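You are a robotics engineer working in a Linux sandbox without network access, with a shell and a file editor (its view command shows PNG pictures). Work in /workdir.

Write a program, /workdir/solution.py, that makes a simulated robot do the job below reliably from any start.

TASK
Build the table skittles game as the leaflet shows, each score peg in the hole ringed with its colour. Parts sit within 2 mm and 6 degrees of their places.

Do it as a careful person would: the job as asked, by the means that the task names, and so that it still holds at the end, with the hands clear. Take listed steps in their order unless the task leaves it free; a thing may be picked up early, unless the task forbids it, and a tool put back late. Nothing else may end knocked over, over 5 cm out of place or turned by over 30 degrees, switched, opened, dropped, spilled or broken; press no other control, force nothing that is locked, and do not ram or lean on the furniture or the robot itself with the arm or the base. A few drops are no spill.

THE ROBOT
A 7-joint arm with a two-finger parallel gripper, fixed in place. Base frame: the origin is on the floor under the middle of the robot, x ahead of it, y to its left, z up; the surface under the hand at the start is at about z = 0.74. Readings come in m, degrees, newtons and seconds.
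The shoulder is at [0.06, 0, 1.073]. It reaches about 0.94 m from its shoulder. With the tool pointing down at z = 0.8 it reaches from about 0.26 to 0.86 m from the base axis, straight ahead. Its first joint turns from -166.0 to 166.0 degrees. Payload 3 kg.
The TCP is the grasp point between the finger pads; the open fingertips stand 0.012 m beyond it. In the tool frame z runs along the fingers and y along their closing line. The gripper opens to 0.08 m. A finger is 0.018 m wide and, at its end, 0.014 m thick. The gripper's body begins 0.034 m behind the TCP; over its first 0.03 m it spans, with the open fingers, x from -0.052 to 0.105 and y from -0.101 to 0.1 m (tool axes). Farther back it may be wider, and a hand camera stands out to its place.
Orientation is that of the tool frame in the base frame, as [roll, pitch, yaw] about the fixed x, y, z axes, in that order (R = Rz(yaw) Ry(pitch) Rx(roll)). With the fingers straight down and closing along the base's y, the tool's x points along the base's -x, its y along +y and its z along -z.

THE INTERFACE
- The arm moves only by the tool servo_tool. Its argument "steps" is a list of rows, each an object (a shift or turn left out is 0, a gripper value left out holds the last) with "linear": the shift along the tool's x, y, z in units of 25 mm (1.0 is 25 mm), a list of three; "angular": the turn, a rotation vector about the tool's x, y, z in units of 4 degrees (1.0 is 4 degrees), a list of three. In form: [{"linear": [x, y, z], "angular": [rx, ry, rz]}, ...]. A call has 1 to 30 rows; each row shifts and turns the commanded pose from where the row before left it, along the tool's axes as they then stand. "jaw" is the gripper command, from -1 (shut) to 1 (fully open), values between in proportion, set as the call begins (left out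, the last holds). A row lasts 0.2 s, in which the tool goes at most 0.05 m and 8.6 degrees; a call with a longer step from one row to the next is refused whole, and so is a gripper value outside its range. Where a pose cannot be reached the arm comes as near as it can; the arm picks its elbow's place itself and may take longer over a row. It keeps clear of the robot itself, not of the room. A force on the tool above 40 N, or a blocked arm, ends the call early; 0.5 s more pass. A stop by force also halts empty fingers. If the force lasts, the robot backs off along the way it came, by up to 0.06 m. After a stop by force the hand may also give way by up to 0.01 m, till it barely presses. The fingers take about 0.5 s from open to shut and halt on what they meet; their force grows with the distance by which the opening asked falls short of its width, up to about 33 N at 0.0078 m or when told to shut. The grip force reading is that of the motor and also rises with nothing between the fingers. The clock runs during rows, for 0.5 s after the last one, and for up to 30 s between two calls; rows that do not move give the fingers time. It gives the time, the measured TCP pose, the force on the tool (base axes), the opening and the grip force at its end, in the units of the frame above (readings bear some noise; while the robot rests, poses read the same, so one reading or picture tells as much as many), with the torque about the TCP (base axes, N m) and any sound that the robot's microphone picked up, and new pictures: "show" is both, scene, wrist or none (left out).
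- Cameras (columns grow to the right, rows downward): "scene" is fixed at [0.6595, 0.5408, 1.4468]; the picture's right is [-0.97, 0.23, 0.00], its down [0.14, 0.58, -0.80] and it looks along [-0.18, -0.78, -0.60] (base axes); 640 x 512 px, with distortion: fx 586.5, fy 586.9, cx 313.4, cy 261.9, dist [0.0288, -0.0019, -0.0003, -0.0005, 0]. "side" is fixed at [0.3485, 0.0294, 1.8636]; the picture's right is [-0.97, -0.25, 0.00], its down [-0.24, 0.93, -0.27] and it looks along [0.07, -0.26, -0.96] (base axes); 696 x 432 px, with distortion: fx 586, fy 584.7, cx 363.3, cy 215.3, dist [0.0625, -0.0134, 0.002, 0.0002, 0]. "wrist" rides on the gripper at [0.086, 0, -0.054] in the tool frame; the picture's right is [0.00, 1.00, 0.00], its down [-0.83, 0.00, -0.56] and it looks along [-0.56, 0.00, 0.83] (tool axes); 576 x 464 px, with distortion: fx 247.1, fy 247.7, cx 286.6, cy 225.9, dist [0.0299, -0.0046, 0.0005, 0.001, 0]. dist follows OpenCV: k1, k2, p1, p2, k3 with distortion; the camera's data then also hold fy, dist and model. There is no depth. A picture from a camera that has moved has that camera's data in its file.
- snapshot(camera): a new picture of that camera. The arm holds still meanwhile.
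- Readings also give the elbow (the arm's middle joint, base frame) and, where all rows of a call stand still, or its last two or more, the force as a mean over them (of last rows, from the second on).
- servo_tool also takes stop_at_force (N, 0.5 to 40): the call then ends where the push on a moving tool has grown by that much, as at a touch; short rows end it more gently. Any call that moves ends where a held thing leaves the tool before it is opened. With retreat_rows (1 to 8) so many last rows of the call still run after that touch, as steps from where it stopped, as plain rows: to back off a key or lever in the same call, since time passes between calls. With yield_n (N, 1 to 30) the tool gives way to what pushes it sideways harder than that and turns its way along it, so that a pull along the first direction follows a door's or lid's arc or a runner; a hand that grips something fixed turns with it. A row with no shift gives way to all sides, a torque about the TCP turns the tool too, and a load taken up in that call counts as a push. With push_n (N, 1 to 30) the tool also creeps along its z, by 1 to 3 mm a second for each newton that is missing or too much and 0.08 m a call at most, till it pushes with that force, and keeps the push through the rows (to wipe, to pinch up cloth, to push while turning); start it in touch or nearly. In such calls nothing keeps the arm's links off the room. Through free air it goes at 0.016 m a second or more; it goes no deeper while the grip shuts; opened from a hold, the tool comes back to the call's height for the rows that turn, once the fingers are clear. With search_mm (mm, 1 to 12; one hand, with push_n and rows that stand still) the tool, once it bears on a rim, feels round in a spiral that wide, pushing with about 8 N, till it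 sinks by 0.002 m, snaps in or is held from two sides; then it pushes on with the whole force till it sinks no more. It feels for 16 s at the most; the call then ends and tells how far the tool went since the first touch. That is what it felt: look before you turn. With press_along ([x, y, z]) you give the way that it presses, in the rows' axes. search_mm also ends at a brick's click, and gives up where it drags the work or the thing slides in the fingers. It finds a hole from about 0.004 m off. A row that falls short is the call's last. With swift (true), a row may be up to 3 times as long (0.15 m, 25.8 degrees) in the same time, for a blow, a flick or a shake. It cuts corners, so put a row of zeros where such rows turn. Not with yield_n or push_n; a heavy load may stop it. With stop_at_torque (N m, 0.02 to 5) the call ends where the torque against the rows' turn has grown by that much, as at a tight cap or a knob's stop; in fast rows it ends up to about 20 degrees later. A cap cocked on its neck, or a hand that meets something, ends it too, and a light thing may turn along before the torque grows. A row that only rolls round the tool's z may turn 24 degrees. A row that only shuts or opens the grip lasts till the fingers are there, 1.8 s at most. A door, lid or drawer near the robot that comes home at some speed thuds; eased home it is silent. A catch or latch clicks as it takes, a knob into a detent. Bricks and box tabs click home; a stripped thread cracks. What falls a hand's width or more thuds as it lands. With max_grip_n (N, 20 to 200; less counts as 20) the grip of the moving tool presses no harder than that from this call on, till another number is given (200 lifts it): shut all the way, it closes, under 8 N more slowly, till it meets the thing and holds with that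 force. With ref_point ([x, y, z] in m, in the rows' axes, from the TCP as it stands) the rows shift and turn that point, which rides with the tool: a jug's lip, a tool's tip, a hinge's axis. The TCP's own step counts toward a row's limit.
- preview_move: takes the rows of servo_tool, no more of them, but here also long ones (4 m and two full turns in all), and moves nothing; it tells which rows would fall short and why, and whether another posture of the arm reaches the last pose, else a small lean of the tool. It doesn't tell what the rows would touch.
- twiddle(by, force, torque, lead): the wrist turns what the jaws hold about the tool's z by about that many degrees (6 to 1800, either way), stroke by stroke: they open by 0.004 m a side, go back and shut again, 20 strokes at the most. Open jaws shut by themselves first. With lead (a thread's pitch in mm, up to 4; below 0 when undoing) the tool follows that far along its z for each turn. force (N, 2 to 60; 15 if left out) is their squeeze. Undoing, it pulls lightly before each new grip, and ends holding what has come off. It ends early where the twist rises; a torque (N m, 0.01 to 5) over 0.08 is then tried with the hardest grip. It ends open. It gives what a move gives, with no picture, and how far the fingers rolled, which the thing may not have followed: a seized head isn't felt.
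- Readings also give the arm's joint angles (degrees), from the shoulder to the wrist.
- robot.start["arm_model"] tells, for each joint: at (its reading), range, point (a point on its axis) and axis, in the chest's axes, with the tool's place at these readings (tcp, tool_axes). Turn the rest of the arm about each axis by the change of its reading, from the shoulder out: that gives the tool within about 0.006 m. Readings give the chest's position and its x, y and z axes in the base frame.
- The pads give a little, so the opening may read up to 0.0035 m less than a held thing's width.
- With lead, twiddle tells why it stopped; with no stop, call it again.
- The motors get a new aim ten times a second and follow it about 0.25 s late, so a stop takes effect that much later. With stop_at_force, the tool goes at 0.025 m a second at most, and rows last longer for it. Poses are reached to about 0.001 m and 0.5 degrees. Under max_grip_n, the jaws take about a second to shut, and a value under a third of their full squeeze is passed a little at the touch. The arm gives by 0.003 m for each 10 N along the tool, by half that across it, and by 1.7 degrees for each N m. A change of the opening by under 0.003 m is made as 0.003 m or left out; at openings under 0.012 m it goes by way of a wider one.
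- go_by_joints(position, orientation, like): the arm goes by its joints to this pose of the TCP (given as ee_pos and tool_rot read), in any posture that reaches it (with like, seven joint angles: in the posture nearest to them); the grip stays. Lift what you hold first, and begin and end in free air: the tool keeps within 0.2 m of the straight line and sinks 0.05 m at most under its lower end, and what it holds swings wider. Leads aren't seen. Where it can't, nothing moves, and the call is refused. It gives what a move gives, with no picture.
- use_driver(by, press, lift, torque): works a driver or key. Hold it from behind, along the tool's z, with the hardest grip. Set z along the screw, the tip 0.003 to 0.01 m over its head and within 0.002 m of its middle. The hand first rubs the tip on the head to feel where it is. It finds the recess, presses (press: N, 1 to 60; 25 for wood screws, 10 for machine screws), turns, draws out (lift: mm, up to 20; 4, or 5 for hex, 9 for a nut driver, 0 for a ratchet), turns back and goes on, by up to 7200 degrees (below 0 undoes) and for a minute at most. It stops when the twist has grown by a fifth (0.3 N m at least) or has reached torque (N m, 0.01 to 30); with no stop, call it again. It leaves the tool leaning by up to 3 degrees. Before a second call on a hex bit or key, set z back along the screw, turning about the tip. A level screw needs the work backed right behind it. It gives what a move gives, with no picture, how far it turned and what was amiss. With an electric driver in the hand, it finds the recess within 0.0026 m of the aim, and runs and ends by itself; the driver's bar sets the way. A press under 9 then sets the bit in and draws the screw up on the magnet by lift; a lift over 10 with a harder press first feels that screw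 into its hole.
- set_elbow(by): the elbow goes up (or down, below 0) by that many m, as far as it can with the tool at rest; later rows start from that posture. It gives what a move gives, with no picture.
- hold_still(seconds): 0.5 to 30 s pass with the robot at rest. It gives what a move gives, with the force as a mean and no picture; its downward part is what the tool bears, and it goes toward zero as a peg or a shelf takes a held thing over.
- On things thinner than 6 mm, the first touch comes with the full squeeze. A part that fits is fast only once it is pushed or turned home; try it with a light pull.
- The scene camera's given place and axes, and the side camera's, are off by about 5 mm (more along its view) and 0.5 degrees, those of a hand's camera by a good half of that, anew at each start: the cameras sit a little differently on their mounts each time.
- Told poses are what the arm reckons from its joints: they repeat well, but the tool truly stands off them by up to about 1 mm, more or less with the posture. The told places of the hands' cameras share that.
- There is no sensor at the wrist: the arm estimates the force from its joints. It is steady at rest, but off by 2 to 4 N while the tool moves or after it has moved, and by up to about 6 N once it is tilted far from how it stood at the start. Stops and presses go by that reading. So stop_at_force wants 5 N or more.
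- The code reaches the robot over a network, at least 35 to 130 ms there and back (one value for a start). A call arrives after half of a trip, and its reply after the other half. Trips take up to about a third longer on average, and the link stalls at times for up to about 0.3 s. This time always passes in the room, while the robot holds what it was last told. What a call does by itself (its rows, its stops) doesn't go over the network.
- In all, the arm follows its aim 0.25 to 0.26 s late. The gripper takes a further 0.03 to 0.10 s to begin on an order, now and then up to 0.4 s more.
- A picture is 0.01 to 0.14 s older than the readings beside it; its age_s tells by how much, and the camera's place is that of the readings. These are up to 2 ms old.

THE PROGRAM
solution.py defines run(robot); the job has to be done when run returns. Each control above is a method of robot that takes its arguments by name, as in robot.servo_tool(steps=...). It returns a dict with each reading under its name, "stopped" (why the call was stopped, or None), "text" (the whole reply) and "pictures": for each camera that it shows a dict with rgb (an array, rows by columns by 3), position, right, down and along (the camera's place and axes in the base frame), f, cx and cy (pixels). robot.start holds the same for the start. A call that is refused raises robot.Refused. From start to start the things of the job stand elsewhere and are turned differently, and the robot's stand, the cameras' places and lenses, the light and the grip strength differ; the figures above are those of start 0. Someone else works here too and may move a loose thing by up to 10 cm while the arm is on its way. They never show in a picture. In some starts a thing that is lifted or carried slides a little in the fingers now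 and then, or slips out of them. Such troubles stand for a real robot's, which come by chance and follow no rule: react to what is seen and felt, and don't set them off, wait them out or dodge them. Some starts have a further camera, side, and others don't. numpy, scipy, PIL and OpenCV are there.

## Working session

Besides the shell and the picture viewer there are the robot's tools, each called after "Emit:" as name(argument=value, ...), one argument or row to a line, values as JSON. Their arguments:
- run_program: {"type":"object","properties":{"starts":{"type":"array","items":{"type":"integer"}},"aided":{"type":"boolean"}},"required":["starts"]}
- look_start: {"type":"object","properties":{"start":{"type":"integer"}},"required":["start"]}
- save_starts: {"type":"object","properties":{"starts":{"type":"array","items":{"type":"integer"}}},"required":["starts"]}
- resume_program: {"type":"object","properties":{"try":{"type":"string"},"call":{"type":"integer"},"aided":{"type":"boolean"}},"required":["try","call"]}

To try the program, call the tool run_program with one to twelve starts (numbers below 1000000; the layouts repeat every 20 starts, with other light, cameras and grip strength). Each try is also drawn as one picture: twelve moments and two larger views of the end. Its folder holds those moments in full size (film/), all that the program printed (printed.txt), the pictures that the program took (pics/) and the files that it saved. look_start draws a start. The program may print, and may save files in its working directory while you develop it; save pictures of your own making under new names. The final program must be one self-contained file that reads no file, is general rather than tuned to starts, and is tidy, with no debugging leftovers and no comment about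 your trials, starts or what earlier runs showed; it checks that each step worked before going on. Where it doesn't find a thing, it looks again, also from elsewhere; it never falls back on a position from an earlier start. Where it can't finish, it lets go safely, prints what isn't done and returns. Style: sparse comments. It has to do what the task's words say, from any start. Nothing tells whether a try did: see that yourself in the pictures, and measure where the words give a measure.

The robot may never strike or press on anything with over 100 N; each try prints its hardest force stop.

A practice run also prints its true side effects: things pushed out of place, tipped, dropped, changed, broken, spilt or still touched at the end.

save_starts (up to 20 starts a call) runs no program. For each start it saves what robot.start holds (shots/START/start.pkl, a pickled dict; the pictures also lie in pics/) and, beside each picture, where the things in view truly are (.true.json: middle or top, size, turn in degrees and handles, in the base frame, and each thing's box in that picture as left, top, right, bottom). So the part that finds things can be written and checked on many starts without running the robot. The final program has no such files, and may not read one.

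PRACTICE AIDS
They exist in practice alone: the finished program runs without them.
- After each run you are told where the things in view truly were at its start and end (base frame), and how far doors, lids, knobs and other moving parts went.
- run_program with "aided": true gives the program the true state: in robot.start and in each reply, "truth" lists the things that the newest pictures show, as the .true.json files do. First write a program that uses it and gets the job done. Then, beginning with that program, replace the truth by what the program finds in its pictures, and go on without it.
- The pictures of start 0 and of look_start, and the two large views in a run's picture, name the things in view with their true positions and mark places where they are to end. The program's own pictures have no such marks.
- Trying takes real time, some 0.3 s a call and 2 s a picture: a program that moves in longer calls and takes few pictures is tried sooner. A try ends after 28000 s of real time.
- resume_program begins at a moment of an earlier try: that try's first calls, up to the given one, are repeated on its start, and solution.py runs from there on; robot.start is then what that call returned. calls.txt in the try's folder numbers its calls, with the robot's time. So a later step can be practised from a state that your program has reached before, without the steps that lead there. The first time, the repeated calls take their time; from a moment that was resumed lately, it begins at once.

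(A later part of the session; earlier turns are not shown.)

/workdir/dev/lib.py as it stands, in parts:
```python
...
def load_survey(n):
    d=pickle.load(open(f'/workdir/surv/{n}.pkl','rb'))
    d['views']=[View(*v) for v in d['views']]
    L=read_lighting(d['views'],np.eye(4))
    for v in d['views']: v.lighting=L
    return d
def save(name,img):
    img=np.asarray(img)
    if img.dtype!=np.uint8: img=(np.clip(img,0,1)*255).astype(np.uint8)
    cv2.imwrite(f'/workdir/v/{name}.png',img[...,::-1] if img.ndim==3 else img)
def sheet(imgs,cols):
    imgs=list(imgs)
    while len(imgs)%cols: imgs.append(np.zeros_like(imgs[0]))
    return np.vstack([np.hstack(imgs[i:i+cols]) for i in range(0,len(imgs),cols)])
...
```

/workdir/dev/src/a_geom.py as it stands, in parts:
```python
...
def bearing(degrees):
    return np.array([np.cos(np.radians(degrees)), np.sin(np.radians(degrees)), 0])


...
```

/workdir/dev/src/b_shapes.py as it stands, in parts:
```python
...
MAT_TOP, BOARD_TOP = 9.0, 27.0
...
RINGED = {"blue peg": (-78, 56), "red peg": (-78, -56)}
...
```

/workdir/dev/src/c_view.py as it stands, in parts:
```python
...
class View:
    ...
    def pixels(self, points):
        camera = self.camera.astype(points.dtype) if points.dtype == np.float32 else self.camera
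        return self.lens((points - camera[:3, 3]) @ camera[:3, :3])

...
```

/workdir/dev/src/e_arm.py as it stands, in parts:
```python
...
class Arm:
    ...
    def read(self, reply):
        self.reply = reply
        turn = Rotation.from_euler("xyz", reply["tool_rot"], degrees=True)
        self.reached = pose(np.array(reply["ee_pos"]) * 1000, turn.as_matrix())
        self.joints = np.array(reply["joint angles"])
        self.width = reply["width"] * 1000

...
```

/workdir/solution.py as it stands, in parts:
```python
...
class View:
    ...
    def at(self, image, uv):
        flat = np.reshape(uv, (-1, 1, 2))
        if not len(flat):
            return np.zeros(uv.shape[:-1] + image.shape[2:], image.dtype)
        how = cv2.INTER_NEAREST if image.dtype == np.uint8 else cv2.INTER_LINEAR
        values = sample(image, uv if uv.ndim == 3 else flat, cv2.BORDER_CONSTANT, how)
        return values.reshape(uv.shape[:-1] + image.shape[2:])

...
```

```bash
cd /workdir; cat dev/src/e_arm.py dev/src/g_job.py
```

```text
# ---------------------------------------------------------------- the arm

DOWN = np.diag([-1.0, 1, -1, 1])


def hand_pose(place, yaw, lean=(0, 0, 0)):
    """The tool pointing down with its camera looking along the heading yaw, then leant over."""
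    return motion(np.r_[place, lean]) @ spin(Z, yaw) @ DOWN


def lean_and_yaw(T):
    lean = swing(-Z, T[:3, 2])
    return twist(lean)[3:], heading(-(inv(lean) @ T)[:3, 0])


class Chain:
    """The arm's kinematics in the base frame, for many postures at once."""

    def __init__(self, start):
        model = start["arm_model"]
        chest = pose(np.array(start["chest position"]) * 1000, np.array(start["chest axes"]).T)
        self.zero = np.array(model["at"])
        self.low, self.high = np.array(model["range"], float).T + [[5, 5, 5, 23, 5, 6, 14], [-5] * 6 + [-14]]
        self.points = apply(chest, np.array(model["point"]) * 1000)
        self.axes = unit(np.array(model["axis"]) @ chest[:3, :3].T)
        self.tool = chest @ pose(np.array(model["tcp"]) * 1000, np.array(model["tool_axes"]).T)
        self.cross = np.array([np.cross(np.eye(3), a) for a in self.axes])
        self.shoulder = self.points[0]

    def forward(self, q):
        """Tool axes, tool place, and each joint's axis and point."""
        R, p = np.tile(np.eye(3), (len(q), 1, 1)), np.zeros((len(q), 3))
        axes, points = [], []
        for t, a, o, K in zip(np.radians(q - self.zero).T, self.axes, self.points, self.cross):
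            axes.append(R @ a)
            points.append(R @ o + p)
            t = t[:, None, None]
            R = R @ (np.eye(3) + np.sin(t) * K + (1 - np.cos(t)) * (K @ K))
            p = points[-1] - R @ o
        return R @ self.tool[:3, :3], R @ self.tool[:3, 3] + p, np.stack(axes, 1), np.stack(points, 1)

    def natural(self, T):
        turn = heading(T[:3, 3] - 200 * T[:3, 2] - self.shoulder)
        middle = (self.low[6] + self.high[6]) / 2
        return np.array([turn, 25, 0, 110, 0, 45, middle + wrap(turn - lean_and_yaw(T)[1] - middle)])

    def solve(self, poses):
        """Postures for these poses with the elbow up, and whether they reach them."""
        q = np.array([self.natural(T) for T in poses])
        for i in range(24):
            q = np.clip(q, self.low, self.high)
            R, p, axes, points = self.forward(q)
            error = np.c_[(poses[:, :3, 3] - p) / 400,
                          Rotation.from_matrix(poses[:, :3, :3] @ R.transpose(0, 2, 1)).as_rotvec()]
            J = np.concatenate([np.cross(axes, p[:, None] - points) / 400, axes], 2)
            J[:, 2] = 0
            solver = J @ inv(J.transpose(0, 2, 1) @ J + np.eye(6) * 2e-4)
            dq = np.degrees(solver @ error[..., None])[..., 0]
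            q = q + dq / np.maximum(abs(dq).max(1, keepdims=True) / 20, 1)
        return q, (norm(error[:, :3], axis=1) < 1 / 400) & (norm(error[:, 3:], axis=1) < 0.006)


class Arm:
    """Moves the tool to poses in the bench frame and takes pictures."""

    def __init__(self, robot):
        self.robot, self.chain = robot, Chain(robot.start)
        self.frame = np.eye(4)
        self.read(robot.start)
        self.aim = self.reached
        self.mount = inv(self.reached) @ told_camera(robot.start["pictures"]["wrist"])
        self.lighting = None

    def read(self, reply):
        self.reply = reply
        turn = Rotation.from_euler("xyz", reply["tool_rot"], degrees=True)
        self.reached = pose(np.array(reply["ee_pos"]) * 1000, turn.as_matrix())
        self.joints = np.array(reply["joint angles"])
        self.width = reply["width"] * 1000

    @property
    def tool(self):
        return inv(self.frame) @ self.reached

    @property
    def goal(self):
        return inv(self.frame) @ self.aim

    @property  # DEV
    def force(self):  # DEV
        return np.array(self.reply.get("mean force", self.reply["wrist_force"])) @ self.frame[:3, :3]  # DEV
  # DEV
    @property
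    def shoulder(self):
        return apply(inv(self.frame), self.chain.shoulder)

    def solve(self, poses):
        return self.chain.solve(self.frame @ np.array(poses))

    def follow(self, path, opening=None, look=False, rest=1, **options):
        """Runs through the poses, one row each. Returns why the arm stopped early, if it did."""
        path = [self.frame @ T for T in path]
        path += [path[-1] if path else self.aim] * rest
        if opening is not None:
            options["jaw"] = float(np.clip(opening / 40 - 1, -1, 1))
        while path:
            leg, path = [self.aim] + path[:30], path[30:]
            steps = [twist(inv(A) @ B) for A, B in zip(leg, leg[1:])]
            rows = [{"linear": (s[:3] / 25).tolist(), "angular": (s[3:] / 4).tolist()} for s in steps]
            self.read(self.robot.servo_tool(steps=rows, show="wrist" if look and not path else "none", **options))
            self.aim, stopped = leg[-1], self.reply["stopped"]
            if stopped:
                self.aim = self.reached
                if "row's line" in stopped:
                    way = [blend(A, B, s) for A, B in zip(leg, leg[1:]) for s in np.linspace(0, 1, 21)]
                    self.aim = min(way, key=lambda T: norm(twist(inv(T) @ self.reached)))
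                return stopped
        return None

    def line(self, A, B, step=40.0, yaw_turn=None):
        """Poses from A to B, at most step apart."""
        (lean_a, yaw_a), (lean_b, yaw_b) = lean_and_yaw(A), lean_and_yaw(B)
        turn = wrap(yaw_b - yaw_a) if yaw_turn is None else yaw_turn
        count = int(max(norm(B[:3, 3] - A[:3, 3]) / step, (abs(turn) + norm(lean_b - lean_a)) / 8)) + 1
        return [hand_pose(A[:3, 3] + (B[:3, 3] - A[:3, 3]) * s, yaw_a + turn * s,
                          lean_a + (lean_b - lean_a) * s) for s in np.arange(1, count + 1) / count]

    def move(self, T, step=40.0, **options):
        return self.follow(self.line(self.goal, T, step), **options)

    def crossing(self, T, clear):
        """The lowest way across to above T that is clear, turning the way that the wrist allows."""
        A, B = self.goal, T.copy()
        q, now = self.solve([shift(z=max(160 - T[2, 3], 0)) @ T])[0][0], self.joints
        likely = (q[0] + q[2] - q[6]) - (now[0] + now[2] - now[6])
        turn = likely + wrap(lean_and_yaw(B)[1] - lean_and_yaw(A)[1] - likely)
        nearest = min(340, *(norm((P[:3, 3] - self.shoulder)[:2]) for P in (A, B)))
        for height in range(100, 400, 10):
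            A[2, 3], B[2, 3] = max(A[2, 3], height), max(B[2, 3], height)
            path = [A] + self.line(A, B, 35, turn)
            for P in path[1:-1]:
                out = (P[:3, 3] - self.shoulder) * [1, 1, 0]
                P[:3, 3] += unit(out) * max(nearest - norm(out), 0)
            if clear(path):
                break
        return path

    def travel(self, T, clear, opening=None, look=False, above=0):
        """Goes up, across and down to T, or stays at least this far above T if above is given."""
        T = shift(z=above) @ T
        path = self.crossing(T, clear)
        stopped = None
        if path[0][2, 3] > self.goal[2, 3] + 1:
            stopped = self.move(path[0], 25, rest=0)
        stopped = stopped or self.follow(path[1:], opening, rest=0)
        posture = self.solve([path[-1]])[0][0]
        if not stopped and abs(self.joints - posture).max() > 22:
            self.take_posture(posture)
        if above:
            T = next((P for P in (shift(z=h) @ T for h in range(0, 300, 5)) if clear([P])), path[-1])
        stopped = stopped or self.move(T, 30, look=look, rest=2)
        if stopped or not self.near(T):
            print("   TRAVEL", stopped, twist(inv(T) @ self.tool), self.joints, posture)  # DEV
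            raise Trouble(stopped or "the arm did not get where it was sent")

    def take_posture(self, joints):
        """Brings the elbow back up; it wanders as the tool is moved about."""
        turn = Rotation.from_matrix(self.aim[:3, :3]).as_euler("xyz", degrees=True)
        before = self.joints  # DEV
        try:
            self.read(self.robot.go_by_joints(position=(self.aim[:3, 3] / 1000).tolist(),
                                              orientation=turn.tolist(), like=joints.tolist()))
        except self.robot.Refused:
            print("   REFUSED")  # DEV
            self.read(self.robot.set_elbow(by=0.2))
        if abs(before - joints).max() > 70: print("   posture", before.round(), joints.round(), self.joints.round())  # DEV

    def near(self, T):
        miss = twist(inv(T) @ self.tool)
        return norm(miss[:3]) < 4 and norm(miss[3:]) < 2.5

    def view(self):
        """The hand camera's picture from the present pose."""
        if "wrist" not in self.reply["pictures"]:
            self.follow([], look=True)
        picture = self.reply["pictures"]["wrist"]
        return View(picture, self.tool @ self.mount, self.tool, self.width, self.lighting)

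    def sight(self, target, yaw, tilt, distance):
        """The tool pose from which the camera looks at target along this heading and tilt."""
        along = bearing(yaw) * np.sin(np.radians(tilt)) - Z * np.cos(np.radians(tilt))
        down = np.cross(along, bearing(yaw + 90))
        return frame_of(target - along * distance, along, down) @ inv(self.mount)

    def outward(self, place):
        return heading(place - self.shoulder)


# ---------------------------------------------------------------- the job

class Job:
    def __init__(self, robot):
        self.robot, self.arm = robot, Arm(robot)

    def look_at(self, target, yaw, tilt, distance):
        """Takes a picture of target from the reachable pose nearest to the one asked."""
        arm = self.arm
        off = wrap(arm.outward(target) - yaw)
        ways = sorted(itertools.product((0, 0.3, 0.6, 1), (0, 10, 20, 30, -10)),
                      key=lambda w: abs(w[0] * off) * 0.3 + abs(w[1]))
        poses = [arm.sight(target, yaw + a * off, tilt + b, distance) for a, b in ways]
        for T, reached in zip(poses, arm.solve(poses)[1]):
            if reached and norm(T[:2, 3] - arm.shoulder[:2]) > 300:
                arm.travel(T, look=True)
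                return arm.view()
        raise Trouble("no pose to look from")

    def find_board(self):
        arm = self.arm
        found = [spot_board(View(p, told_camera(p)), np.array([300, 0]), 750, 767, 4)
                 for name, p in self.robot.start["pictures"].items() if name != "wrist"]
        arm.frame, score = max(found, key=lambda f: f[1])
        view = self.look_at(BOARD.middle, 90, 20, 260)
        T, score = spot_board(view, np.zeros(2), 60, BOARD_TOP, 1.5)
        arm.frame = arm.frame @ T
        views = [self.look_at(BOARD.middle, 90 + a, b, c) for a, b, c in
                 ((0, 12, 210), (-75, 25, 190), (-30, 45, 190), (20, 28, 160), (75, 40, 200), (125, 22, 210))]
        self.cal = views
        x, met, count = fit(BOARD, views, lambda x, v: inv(v.camera @ motion(x[6:])) @ motion(x[:6]),
                            [5, 5, 5, 0.1, 0.1, 2, 3, 3, 3, 0.5, 0.5, 0.5], (8, 5, 3, 1.5, 1.5))
        print(x.round(2), met.round(2), count)
        arm.frame, arm.mount = arm.frame @ motion(x[:6]), arm.mount @ motion(x[6:])
```

```bash
cd /workdir; cat dev/src/f_plan.py; cat dev/t_plan.py; cat dev/lib.py
```

```text
# ---------------------------------------------------------------- planning

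# A grip is the tool's pose in the part's frame. A stance is where the tool takes or leaves a part.
Grip = namedtuple("Grip", "pose width pitch cost")
Stance = namedtuple("Stance", "cost part_pose tool opening")
Move = namedtuple("Move", "cost part grip start targets")


def hand_gap(points, opening):
    """How far points, given in the tool frame, are from the hand."""
    boxes = hand_boxes(opening)
    x, y, z = abs(points[:, 0]), abs(points[:, 1]), points[:, 2]
    groups = ((x < 21) & (y < opening / 2 + 37) & (z > -44) & (z < 22), boxes[:6]), \
             ((x < 118) & (y < 112) & (z < -24), boxes[6:])
    return min(box_distance(points[near, None], b[:, 0], b[:, 1]).min(initial=10) for near, b in groups)


def hand_points(opening):
    return np.vstack([box_edges(low, high, 30) for low, high in hand_boxes(opening)])


def with_shadow(points):
    """The points and what lies below them, which a hand coming straight down cannot reach."""
    points = np.vstack([points] + [points[k::2] - Z * d for k, d in enumerate((9, 20))])
    return points[points[:, 2] > 0]


def list_grips(name):
    """The ways to hold a kind of part. At pitch 0 the hand is straight above it as it stands."""
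    shape = KINDS[name].shape
    pitches = (0, 12, 25, 35, 45, 55, 65, 78, 90, 112, 135)
    # Each way gives a point, the closing line, the width, the approach at pitch 0, the side to
    # which the hand tips, how far the pads may sit toward that side, and a cost.
    if name.endswith("rail"):
        along = [(0, 0), (25, 1.5), (shape.high[0] - 35, 2), (shape.high[0] - 16, 2.5)]
        ways = [((x, 0, z), Y, 8, -Z, X, [0], cost + abs(z - 21) / 7) for x, cost in along for z in (21, 15)]
        ways += [((x, y, 14), Z, 28, -Y, X, [0], cost + y / 2) for x, cost in along for y in (8.7, 10.5, 11.8, 13)]
    elif name == "post":
        ways = [((0, 0, z), np.cross(side, Z), 22, -Z, side, (0, 3, 5.5), abs(z - 36) / 8)
                for z in (36, 44, 26) for side in (X, Y, -X, -Y)]
    else:
        head = 0.905 * shape.height - 1.9
        places = {"top": [(45, 10, 0), (50, 10, 1.5), (41, 10, 1.5)],
                  "blue peg": [(46, 12, 0), (51, 12, 1), (32, 12, 3)], "red peg": [(46, 12, 0), (51, 12, 1), (32, 12, 3)]}
        places = places.get(name, [(head, 15, 0), (0.33 * shape.height, 20, 4)])
        ways = [((0, 0, z), X, width, -Z, Y, (0, 3, 5.5, 8, 9.5), cost) for z, width, cost in places]
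    grips = []
    for (point, closing, width, down, side, offsets, cost), pitch in itertools.product(ways, pitches):
        approach = down * np.cos(np.radians(pitch)) - side * np.sin(np.radians(pitch))
        for offset, sign in itertools.product(offsets if pitch > 30 else [0], (1, -1)):
            G = frame_of(point + side * offset, approach, closing * sign)
            known = any(np.allclose(G, grip.pose) for grip in grips if grip.pitch == 0)
            if not known and hand_gap(apply(inv(G), shape.skin), width + 6) > 2.4:
                grips.append(Grip(G, width, pitch, cost + offset / 3))
    return grips


GRIPS = {name: list_grips(name) for name in KINDS}


def next_rests(part):
    """Ways to set a part down, best first; each brings it nearer to standing or leaves it as it is."""
    if part.name.endswith("rail"):
        on_end, flat, on_edge = spin(Y, 90), spin(X, 90), np.eye(4)
        return [[[on_edge]], [[on_end], [flat]], [[on_edge]]][abs(part.pose[2, :3]).argmax()]
    lying = [spin(X, part.rests[1]) @ spin(Z, t) for t in ((0,) if part.shape.round else (0, 90, 180, 270))]
    if part.name == "top" or part.name.endswith("peg"):
        return [lying]
    return [[np.eye(4)]] * int(part.tilt < 130) + [lying] * int(part.tilt > 30)


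class Bench:
    """What stands where."""

    def __init__(self):
        self.board, self.leaflet, self.parts = np.eye(4), None, []

    def leaflet_box(self):
        if self.leaflet is None:
            return shift(-50, 150) @ LEAFLET_LEAN, np.array([-300, 0, 0]), np.array([300, 150, 305])
        return self.leaflet, np.subtract(LEAFLET[0], 8), np.add(LEAFLET[1], 8)

    def fixtures(self):
        return [(np.eye(4), *box) for box in (HOLDER, *RACK, *SIDE_BOARDS, CLOTH)] + [
            (self.board, BOARD.low, BOARD.high), self.leaflet_box()]

    def move_board(self, T):
        self.board = T
        for part in self.parts:
            if part.seat is not None:
                part.pose = T @ SEATS[part.seat].pose

    def on_board(self, part):
        return over(apply(inv(self.board), part.skin), BOARD.low, BOARD.high).any()

    def air_is_clear(self, poses, held=None, hold=None):
        """Whether the hand, with what it holds, passes over all parts and by the leaflet."""
        points = hand_points(80)
        if held:
            points = np.vstack([points, apply(hold, held.shape.skin[::5])])
        points = np.vstack([apply(T, points) for T in poses])
        top = max([75] + [p.skin[:, 2].max() for p in self.parts if p is not held])
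        T, low, high = self.leaflet_box()
        return points[:, 2].min() > top + 14 and box_distance(apply(inv(T), points), low, high).min() > 8


class Planner:
    """Finds how to move one part with the others where they are. The hand comes and goes straight down and up."""

    def __init__(self, arm, bench, part):
        self.arm, self.bench, self.part = arm, bench, part
        self.boxes = [(inv(T), low, high) for T, low, high in bench.fixtures()]
        others = [p for p in bench.parts if p is not part]
        self.things = np.vstack([with_shadow(p.skin) for p in others] + [
            apply(T, box_edges(low, high, 4)) for T, low, high in bench.fixtures()])
        self.points = np.vstack([self.things, box_edges(MAT[0], np.subtract(MAT[1], Z * 1.5), 4)])
        self.tree = cKDTree(self.things)
        self.loose = np.vstack([np.zeros((0, 3))] + [with_shadow(p.skin) for p in others if p.seat is None])

    def is_covered(self, T):
        """Whether another loose part lies in or over the part at this pose."""
        return (self.part.shape.depth(apply(inv(T), self.loose)) > 1.5).any()

    def reach_costs(self, tools, width):
        """How awkward each tool pose is for the arm; infinite if out of reach or in the table."""
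        costs = np.full(len(tools), np.inf)
        lean = np.degrees(np.arccos(np.clip(-tools[:, 2, 2], -1, 1)))
        keep = np.flatnonzero((lean < 62) & (abs(tools[:, 2, 1]) < 0.22))
        outline = np.vstack([corners(*box) for box in hand_boxes(width + 10)])
        points = outline @ tools[keep, :3, :3].transpose(0, 2, 1) + tools[keep, None, :3, 3]
        keep = keep[(points[..., 2] - over(points, *MAT) * MAT_TOP).min(1) > 0.6]
        if not len(keep):
            return costs
        raised, chain = tools[keep], self.arm.chain
        raised[:, 2, 3] = np.maximum(raised[:, 2, 3] + 50, 160)
        q, reached = self.arm.solve(np.vstack([tools[keep], raised]))
        strain = (ramp(np.maximum(chain.low - q, q - chain.high), -15, 0) ** 2).sum(1) * 1.5
        strain = np.where(reached, strain, np.inf).reshape(2, -1).sum(0)
        _, _, axes, joints = chain.forward(q[:len(keep)])
        forearm = np.stack([joints[:, 5] + (joints[:, 3] - joints[:, 5]) * along + axes[:, 5] * aside
                            for along in (0, 0.25) for aside in (-70, 0, 70)], 1)
        forearm = apply(inv(self.arm.frame), forearm)
        room = np.minimum(self.tree.query(forearm, distance_upper_bound=100)[0], forearm[..., 2] - MAT_TOP)
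        room = np.minimum(room, box_distance(apply(self.boxes[-1][0], forearm), *self.boxes[-1][1:])).min(1)
        costs[keep] = np.where(room > 62, strain + 4 * ramp(-room, -90, -62) + 1.5 * (lean[keep] / 30) ** 2, np.inf)
        return costs

    def stance(self, cost, part_pose, tool, width):
        """The stance with the opening that leaves the fingers most room, or None if there is too little."""
        points = self.points[(abs(self.points[:, :2] - tool[:2, 3]) < 230).all(1)]
        points = apply(inv(tool), np.vstack([points, with_shadow(apply(part_pose, self.part.shape.skin))]))
        best = 1.5, None
        for margin in (7, 4.5, 3):
            if margin > best[0]:
                opening = width + 2 * margin
                hand = apply(tool, np.vstack([corners(*box) for box in hand_boxes(opening)]))
                gaps = [box_distance(apply(T, hand), low, high).min() for T, low, high in self.boxes]
                gaps[-2] += 1
                best = max(best, (min(hand_gap(points, opening), margin, *gaps), opening), key=lambda b: b[0])
        gap, opening = best
        return opening and Stance(cost + 12 / (gap - 0.8) - 1.9, part_pose, tool, opening)

    def stances(self, options, bound):
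        """Yields the stances for (cost, part pose, tool pose, width) options while they may be under bound()."""
        costs = self.reach_costs(np.array([o[2] for o in options]), options[0][3]) + [o[0] for o in options]
        for k in np.argsort(costs):
            if costs[k] >= bound():
                return
            stance = self.stance(costs[k], *options[k][1:])
            if stance and stance.cost < bound():
                yield k, stance

    def leave(self, hold, width, targets):
        """The best stance for leaving the part, held so, at one of the (cost, pose) targets."""
        options = []
        for (cost, T), S in itertools.product(targets, self.part.shape.symmetries):
            tool = T @ S @ inv(hold)
            if T[2, 3] > MAT_TOP + 5 and len(targets) == 1:
                cost += norm(apply(tool, X * 70)[:2] - apply(self.bench.board, [*TOP_HOLE, 0])[:2]) / 100
            options.append((cost, T @ S, tool, width))
        best = Stance(np.inf, None, None, None)
        for _, best in self.stances(options, lambda: best.cost):
            pass
        return best

    def transfer(self, targets, pitch):
        """The cheapest move of the part to one of the targets with a grip up to this pitch, or None."""
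        part, best, ends = self.part, Move(np.inf, None, None, None, None), {}
        targets = [(cost, T) for cost, T in targets if not self.is_covered(T)]
        if not targets or self.is_covered(part.pose):
            return None
        ways = [(n, part.pose @ S) for n, grip in enumerate(GRIPS[part.name]) if grip.pitch <= pitch
                for S in part.shape.symmetries]
        options = []
        for n, T in ways:
            grip = GRIPS[part.name][n]
            tool = T @ grip.pose
            tried = sum(norm(tool[:3, :3] - F[:3, :3]) < 0.6 for F in part.failed)
            options.append((grip.cost + 8 * tried, T, tool, grip.width))
        least = min(cost for cost, _ in targets)
        for k, start in self.stances(options, lambda: best.cost - least - 1):
            n = ways[k][0]
            grip = GRIPS[part.name][n]
            if n not in ends:
                ends[n] = self.leave(inv(grip.pose), grip.width, targets)
            if start.cost + ends[n].cost < best.cost:
                best = Move(start.cost + ends[n].cost, part, grip, start, targets)
                self.end = ends[n]  # DEV
        return best if best.part else None

    def free_places(self, turns):
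        """Roomy places within easy reach to set the part down turned so, as (cost, pose)."""
        shape, low = self.part.shape, np.array([-600, -260])
        free = np.ones((600, 300), np.uint8)
        cells = ((self.things[self.things[:, 2] < 130, :2] - low) / 2).astype(int)
        free[tuple(np.clip(cells, 0, (599, 299)).T)] = 0
        room = ndimage.distance_transform_edt(free) * 2
        x, y = np.meshgrid(np.arange(-460, 461, 20), np.arange(-170, 131, 15))
        places = np.c_[x.ravel(), y.ravel(), np.zeros(x.size)]
        places = places[~over(apply(inv(self.bench.board), places), BOARD.low, BOARD.high)]
        out = places - self.arm.shoulder * [1, 1, 0]
        effort = abs(norm(out, axis=1) - 540) / 60 + norm(places - self.part.middle, axis=1) / 250
        targets = []
        for turn in turns:
            tipped = 0.1 < abs(turn[1, 2]) and not self.part.name.endswith("rail")
            for yaw in range(0, 360 if tipped else 1 if shape.round else 360 // min(len(shape.symmetries), 2), 20):
                T = resting(shape, 0, 0, 0, spin(Z, yaw) @ turn)
                skin = apply(T, shape.skin[::7])
                cells = ((places[:, None, :2] + skin[:, :2] - low) / 2).astype(int)
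                gap = room[tuple(np.clip(cells, 0, (599, 299)).transpose(2, 0, 1))].min(1)
                footing = places[:, None] + (skin + unit(skin * [1, 1, 0]) * 8)
                on_mat = over(footing, *MAT)
                costs = effort + 150 / np.maximum(gap - 8, 1) + 1.5 * ~on_mat[:, 0]
                if tipped:
                    costs = costs + 4 * (1 + unit(out) @ unit(T[:3, 2] * [1, 1, 0])) ** 2
                costs[(gap < 14) | (on_mat.any(1) != on_mat.all(1)) | (footing[..., 1].min(1) < -205)] = np.inf
                for _ in range(8 if shape.round and not tipped else 4):
                    k = costs.argmin()
                    if costs[k] < 30:
                        targets.append((costs[k], pose(places[k] + Z * MAT_TOP * on_mat[k, 0]) @ T))
                    costs[norm(places - places[k], axis=1) < 70] = np.inf
        return targets

    def moves(self, seat):
        """Yields, from the best kind of move to the last resort, the move for this seat or None."""
        direct = [] if seat is None else [(0, self.bench.board @ SEATS[seat].pose)]
        can_stand = self.part.name != "top" and not self.part.name.endswith("peg")
        yield self.transfer(direct, 25 if can_stand else 90)
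        for turns in next_rests(self.part):
            yield self.transfer(self.free_places(turns), 180)
        yield self.transfer(direct, 90)

exec(open('/workdir/dev/lib.py').read())
class FakeArm(Arm):
    def __init__(s,w): s.chain=Chain(w['start']);s.frame=w['frame'];s.mount=w['mount']
def world(n):
    w=pickle.load(open(f'/workdir/surv/w{n}.pkl','rb'));b=Bench();b.leaflet=w['leaflet'];b.parts=[Part(*p) for p in w['parts']]
    for p in b.parts: p.settle()
    return FakeArm(w),b
def desc(arm,st): 
    l,y=lean_and_yaw(st.tool);return 'lean %d q7 %d open %d c%.1f'%(norm(l),arm.solve([st.tool])[0][0][6],st.opening,st.cost)
if __name__=='__main__':
  print({k:len(v) for k,v in GRIPS.items()})
  for n in map(int,sys.argv[1:]):
    arm,b=world(n);t0=time.time();worst=0
    for k,seat in enumerate(SEATS):
        for tr in range(5):
            pl=[Planner(arm,b,p) for p in b.parts if p.name==seat.name and p.seat is None];move=None
            for tier,ms in enumerate(itertools.zip_longest(*[p.moves(k) for p in pl])):
                if any(ms): move=min(filter(None,ms),key=lambda m:m.cost);break
            if not move: print(n,k,seat.name,'NO PLAN',[(p.part.middle.round(),round(p.part.tilt)) for p in pl]);pl[0].part.seat=k;pl[0].part.pose=seat.pose;break
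            P=[p for p in pl if p.part is move.part][0];p=move.part
            if tier or move.cost>7 or move.grip.pitch: print(n,k,seat.name,p.middle.round(),'t%d'%p.tilt,'tier',tier,'pitch',move.grip.pitch,move.grip.pose[:3,3].round(),'|',desc(arm,move.start),'|',desc(arm,P.end),P.end.part_pose[:3,3].round() if tier else '')
            p.pose=P.end.part_pose
            if p.apart(seat.pose)<.1: p.seat=k;break
            p.settle()
    print(n,'%.0fs'%(time.time()-t0),flush=True)
import glob,pickle,json,sys,time
for f in sorted(glob.glob('/workdir/dev/src/[a-y]_*.py')): exec(compile(open(f).read(),f,'exec'))
np.set_printoptions(suppress=True,precision=2,linewidth=180)
def load_survey(n):
    d=pickle.load(open(f'/workdir/surv/{n}.pkl','rb'))
    d['views']=[View(*v) for v in d['views']]
    L=read_lighting(d['views'],np.eye(4))
    for v in d['views']: v.lighting=L
    return d
def save(name,img):
    img=np.asarray(img)
    if img.dtype!=np.uint8: img=(np.clip(img,0,1)*255).astype(np.uint8)
    cv2.imwrite(f'/workdir/v/{name}.png',img[...,::-1] if img.ndim==3 else img)
def sheet(imgs,cols):
    imgs=list(imgs)
    while len(imgs)%cols: imgs.append(np.zeros_like(imgs[0]))
    return np.vstack([np.hstack(imgs[i:i+cols]) for i in range(0,len(imgs),cols)])
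KIND={'corner post':'post','long rail':'long rail','short rail':'short rail','small skittle':'skittle','king skittle':'king'}
def truth(n,frame):
    out=[]
    for f in sorted(glob.glob(f'/workdir/shots/{n%20}/pics/*.true.json')):
        for t in json.load(open(f))['things']:
            if t['name'] not in KIND: continue
            c=apply(inv(frame),np.array(t['centre'])*1000)
            if any(norm(c-o['c'])<2 for o in out): continue
            out.append(dict(kind=KIND[t['name']],c=c,yaw=t['yaw']-heading(frame[:3,0]),tilt=t['tilt']))
    return out
def crop(v,items,centre,half=60,zoom=5,mark=True):
    c=v.pixels(np.array(centre,float));M=np.array([[zoom,0,(half-c[0])*zoom],[0,zoom,(half-c[1])*zoom]],float)
    im=cv2.warpAffine((v.rgb*255).astype(np.uint8),M,(2*half*zoom,)*2,flags=cv2.INTER_CUBIC)
    if mark:
      for S,T in items:
        p,a,r=S.outline(apply(inv(T),v.eye))
        for u,k in zip(v.pixels(apply(T,p))@M[:,:2].T+M[:,2],r):
            if abs(u).max()<5000: cv2.circle(im,(int(u[0]*8),int(u[1]*8)),10,(0,255,0) if k else (0,255,255),-1,cv2.LINE_AA,3)
    return im
def recal(d):
    vs=d['views']
    x,met,count=fit(BOARD,vs,lambda x,v:inv(v.camera@motion(x[6:]))@motion(x[:6]),[1,1,.5,.05,.05,1,1,1,1,.3,.3,.5],(3,2,1.5,1.5))
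    B,M=motion(x[:6]),motion(x[6:]);d['frame']=d['frame']@B;d['mount']=d['mount']@M
    d['views']=[v.corrected(B,M,v.lighting) for v in vs]
    return d
```

```bash
cd /workdir; cat dev/x_common.py dev/x_p3.py dev/x_survey.py dev/t_det.py dev/t_rec.py
```

```text
def setup(robot,n):
    import pickle
    np.set_printoptions(suppress=True,precision=2,linewidth=180)
    job=Job(robot);arm=job.arm
    w=pickle.load(open(f'/workdir/surv/w{n}.pkl','rb'))
    arm.frame,arm.mount=w['frame'],w['mount']
    d=pickle.load(open(f'/workdir/surv/{n}.pkl','rb'));arm.grey=np.median([c for c in (View(*v).mat_colour() for v in d['views']) if c is not None],0)
    return job,arm,[Part(*p) for p in w['parts']]
LOG=[]
def snap(arm,tag):
    import pickle
    v=arm.view();LOG.append((tag,v.picture,v.camera,v.tool,v.width));pickle.dump(LOG,open('log.pkl','wb'))
def st(arm):
    return '%s F%s w%.1f g%.0f %s'%(arm.tool[:3,3],arm.force.round(1),arm.width,arm.reply['grasp_force'],arm.reply['stopped'] or '')
BRD=[np.eye(4)]
def refit_board(arm,parts):
    v=arm.view();B=BRD[0]
    mask=v.clear_of(v.eye+[0,0,-2000],[(p.shape,p.pose) for p in parts])
    x,met,count=fit(BOARD,[v],lambda x,v:v.inverse@B@motion([x[0],x[1],0,0,0,x[2]]),[1,1,.3],(3,2,1.5),[mask])
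    BRD[0]=B@motion([x[0],x[1],0,0,0,x[2]]);print('   board',twist(BRD[0])[[0,1,5]],met,count)
def pick(arm,p,G,opening,tag,parts):
    arm.travel(shift(z=50)@G,opening=opening)
    arm.move(G,10,rest=2)
    arm.follow([],opening=0,rest=3);w=arm.width
    hold=inv(arm.tool)@p.pose; hold[1,3]-=apply(hold,p.shape.middle)[1]
    arm.move(shift(z=70)@G,20,look=True);snap(arm,tag+' lift')
    p.pose=arm.tool@hold;q=Part(p.name,p.pose);q.refit([arm.view()],(1,1,1,2,2,2),(4,3,2,1.5))
    print(tag,'w %.1f %.1f'%(w,arm.width),'inhand',twist(inv(arm.tool)@about(-p.middle*0,q.pose@inv(p.pose))@arm.tool),'q %.2f'%q.quality)
    return hold
def place(arm,p,hold,seat,depth,opening,tag,parts,search=True):
    P=BRD[0]@seat@inv(hold)
    arm.travel(shift(z=depth+25)@P,look=True);p.pose=arm.tool@hold
    refit_board(arm,parts);P=BRD[0]@seat@inv(hold)
    arm.move(shift(z=depth+3)@P,10,rest=2);e=twist(arm.tool@inv(P));e[:3]=arm.tool[:3,3]-P[:3,3]
    arm.move(shift(z=-3)@P,2,stop_at_force=8,rest=0)
    print('   pre',e,'end',arm.tool[:3,3]-P[:3,3],arm.force.round(1),arm.reply['torque'])
    if arm.tool[2,3]-P[2,3]>1.5 and search:
        snap(arm,tag+' stuck')
        arm.follow([],rest=3,push_n=12,search_mm=2);arm.aim=arm.reached
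        print('   search',arm.tool[:3,3]-P[:3,3],arm.force.round(1),arm.reply['stopped'][:70])
    snap(arm,tag+' in')
    arm.follow([],opening=opening,rest=2)
    p.pose=BRD[0]@seat
    arm.move(shift(z=70)@arm.goal,20,look=True);snap(arm,tag+' off')
exec(open('/workdir/dev/x_common.py').read())
def run(robot):
    job,arm,parts=setup(robot,0)
    for place in ([0,-80,165],[-300,0,165]):
        place=np.array(place,float);o=arm.outward(place)
        arm.travel(hand_pose(place,o));print('r',norm(place[:2]-arm.shoulder[:2]),arm.joints)
        for d in (-40,-70,-85,-100,-110,-60,0,'e',100,150,175,190,200,100,0,'e'):
            if d=='e':
                arm.read(robot.set_elbow(by=0.3));print('  elbow',arm.joints,twist(inv(arm.aim)@arm.reached),arm.reply['stopped']);continue
            T=hand_pose(place,o+d);prev=lean_and_yaw(arm.goal)[1]
            arm.follow(arm.line(arm.goal,T));print(d,arm.joints,arm.solve([T])[0][0].round(),norm(twist(inv(T)@arm.tool)).round(1))
    print(arm.reply['text'])
def run(robot):
    import pickle
    np.set_printoptions(suppress=True,precision=2,linewidth=180)
    job=Job(robot);job.find_board();arm=job.arm
    views=[]
    for row,(y,tilt,d) in enumerate(((-90,20,300),(90,25,280))):
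        for x in np.array([-430,-310,-170,0,170,290,400,490])[::1-2*row]:
            try:
                v=job.look_at(np.array([x,y,20.]),90,tilt,d);views.append((v.picture,v.camera,v.tool,v.width))
            except Trouble as e: print(x,y,e)
    pickle.dump(dict(views=views,frame=arm.frame,mount=arm.mount,start={k:v for k,v in robot.start.items() if k!='pictures'}),open('survey.pkl','wb'))
exec(open('/workdir/dev/lib.py').read())
for n in map(int,sys.argv[1:]):
    d=recal(load_survey(n));detect.log=[];t=time.time()
    L=spot_leaflet(d['views'])
    parts=detect(d['views'],{k:v.count for k,v in KINDS.items()},(-520,-225),(560,240),namedtuple('B','board leaflet')(np.eye(4),L),[])
    pickle.dump(dict(parts=[(p.name,p.pose) for p in parts],leaflet=L,frame=d['frame'],mount=d['mount'],start=d['start']),open(f'/workdir/surv/w{n}.pkl','wb'))
    tr=truth(n,d['frame']);es=[];s=''
    for name in KINDS:
        mine=[p for p in parts if p.name==name];rest=[p.quality for p in detect.log if p.name==name and not any(map(p.overlaps,parts))]
        s+=' %s %.2f/%.2f'%(name[:5],min([p.quality for p in mine]+[9]),max(rest+[0]))
        if name=='top' and mine: s+=' t%d'%mine[0].tilt
    for t_ in tr:
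        p=min(parts,key=lambda p:norm(p.middle-t_['c']));es.append(norm((p.middle-t_['c'])[:2]))
        if es[-1]>1.5 or p.name!=t_['kind'] or abs(p.tilt-t_['tilt'])>2: s+='\n     BAD %s %s %s tilt %.1f/%d'%(t_['kind'],t_['c'],p.middle-t_['c'],p.tilt,t_['tilt'])
    print(n,len(parts),'%.0fs'%(time.time()-t),'leaf %.2f'%spot_leaflet.score,None if L is None else (int(L[0,3]),int(L[1,3]),int(heading(L[:3,0]))),'e %.1f'%max(es),'sure',np.array([p.sure for p in parts if p.name=='post']),s,flush=True)
exec(open('/workdir/dev/lib.py').read())
class R(Board):
    def __init__(s,r):
        s.points,s.across=np.array([(np.r_[c,BOARD_TOP]+bearing(t)*r,bearing(t)) for c in SPOTS for t in range(0,360,24)]).transpose(1,0,2)
L=pickle.load(open(glob.glob('/workdir/runs/014*/log.pkl')[0],'rb'))
for tag,p,c,t,w in L:
    if not tag.endswith('off') or tag.startswith(('skit','blue','red','top')): continue
    v=View(p,c,t,w);f=lambda x,v:v.inverse@motion([x[0],x[1],0,0,0,x[2]])
    x,m,n=fit(BOARD,[v],f,[1,1,.3],(3,2,1.5));s='%s %s %s %s'%(tag,x,m,n)
    for r in (8.3,8.65):
        x2,m,n=fit(R(r),[v],f,[1,1,.3],(3,2,1.5));s+=' | %s %s %s'%(x2-x,m,n)
    print(s,int(heading(-t[:3,0])))
```

View /workdir/start0/pics/000_scene.png

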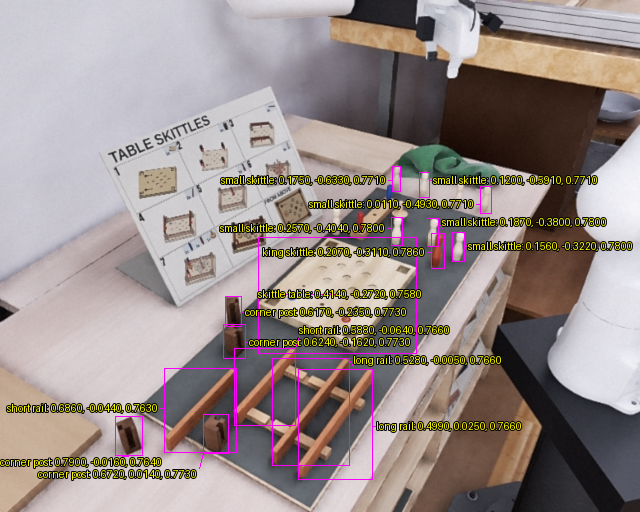

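```bash
cd /workdir; cat > dev/t_ring.py <<'E'
exec(open('/workdir/dev/lib.py').read())
ims=[]
for n in range(20):
    d=load_survey(n);v=d['views'][3]
    out=[]
    for hole in RINGED.values():
        ring=np.array([np.r_[hole,BOARD_TOP]+bearing(t)*6 for t in range(0,360,20)])
        vals=[]
        for v in d['views']:
            uv=v.pixels(ring)
            if v.at(v.free,uv).all(): c=v.at(v.rgb,uv).mean(0);vals.append(c[0]-c[2])
        out.append(np.median(vals))
    print(n,np.round(out,2),end=' | ')
    v=d['views'][12];ims.append(cv2.resize(v.rgb,(288,232),interpolation=cv2.INTER_AREA))
save('rings',sheet(ims,5))
E
python3 dev/t_ring.py
```

```text
0 [-0.38  0.49] | 1 [-0.28  0.51] | 2 [-0.29  0.42] | 3 [-0.27  0.41] | 4 [-0.33  0.38] | 5 [-0.3   0.38] | 6 [-0.29  0.49] | 7 [-0.3   0.41] | 8 [-0.4   0.49] | 9 [-0.3   0.37] | 10 [-0.28  0.45] | 11 [-0.35  0.45] | 12 [-0.33  0.41] | 13 [-0.33  0.39] | 14 [-0.36  0.38] | 15 [-0.3   0.43] | 16 [-0.32  0.42] | 17 [-0.29  0.48] | 18 [-0.37  0.43] | 19 [-0.42  0.38] | 
```

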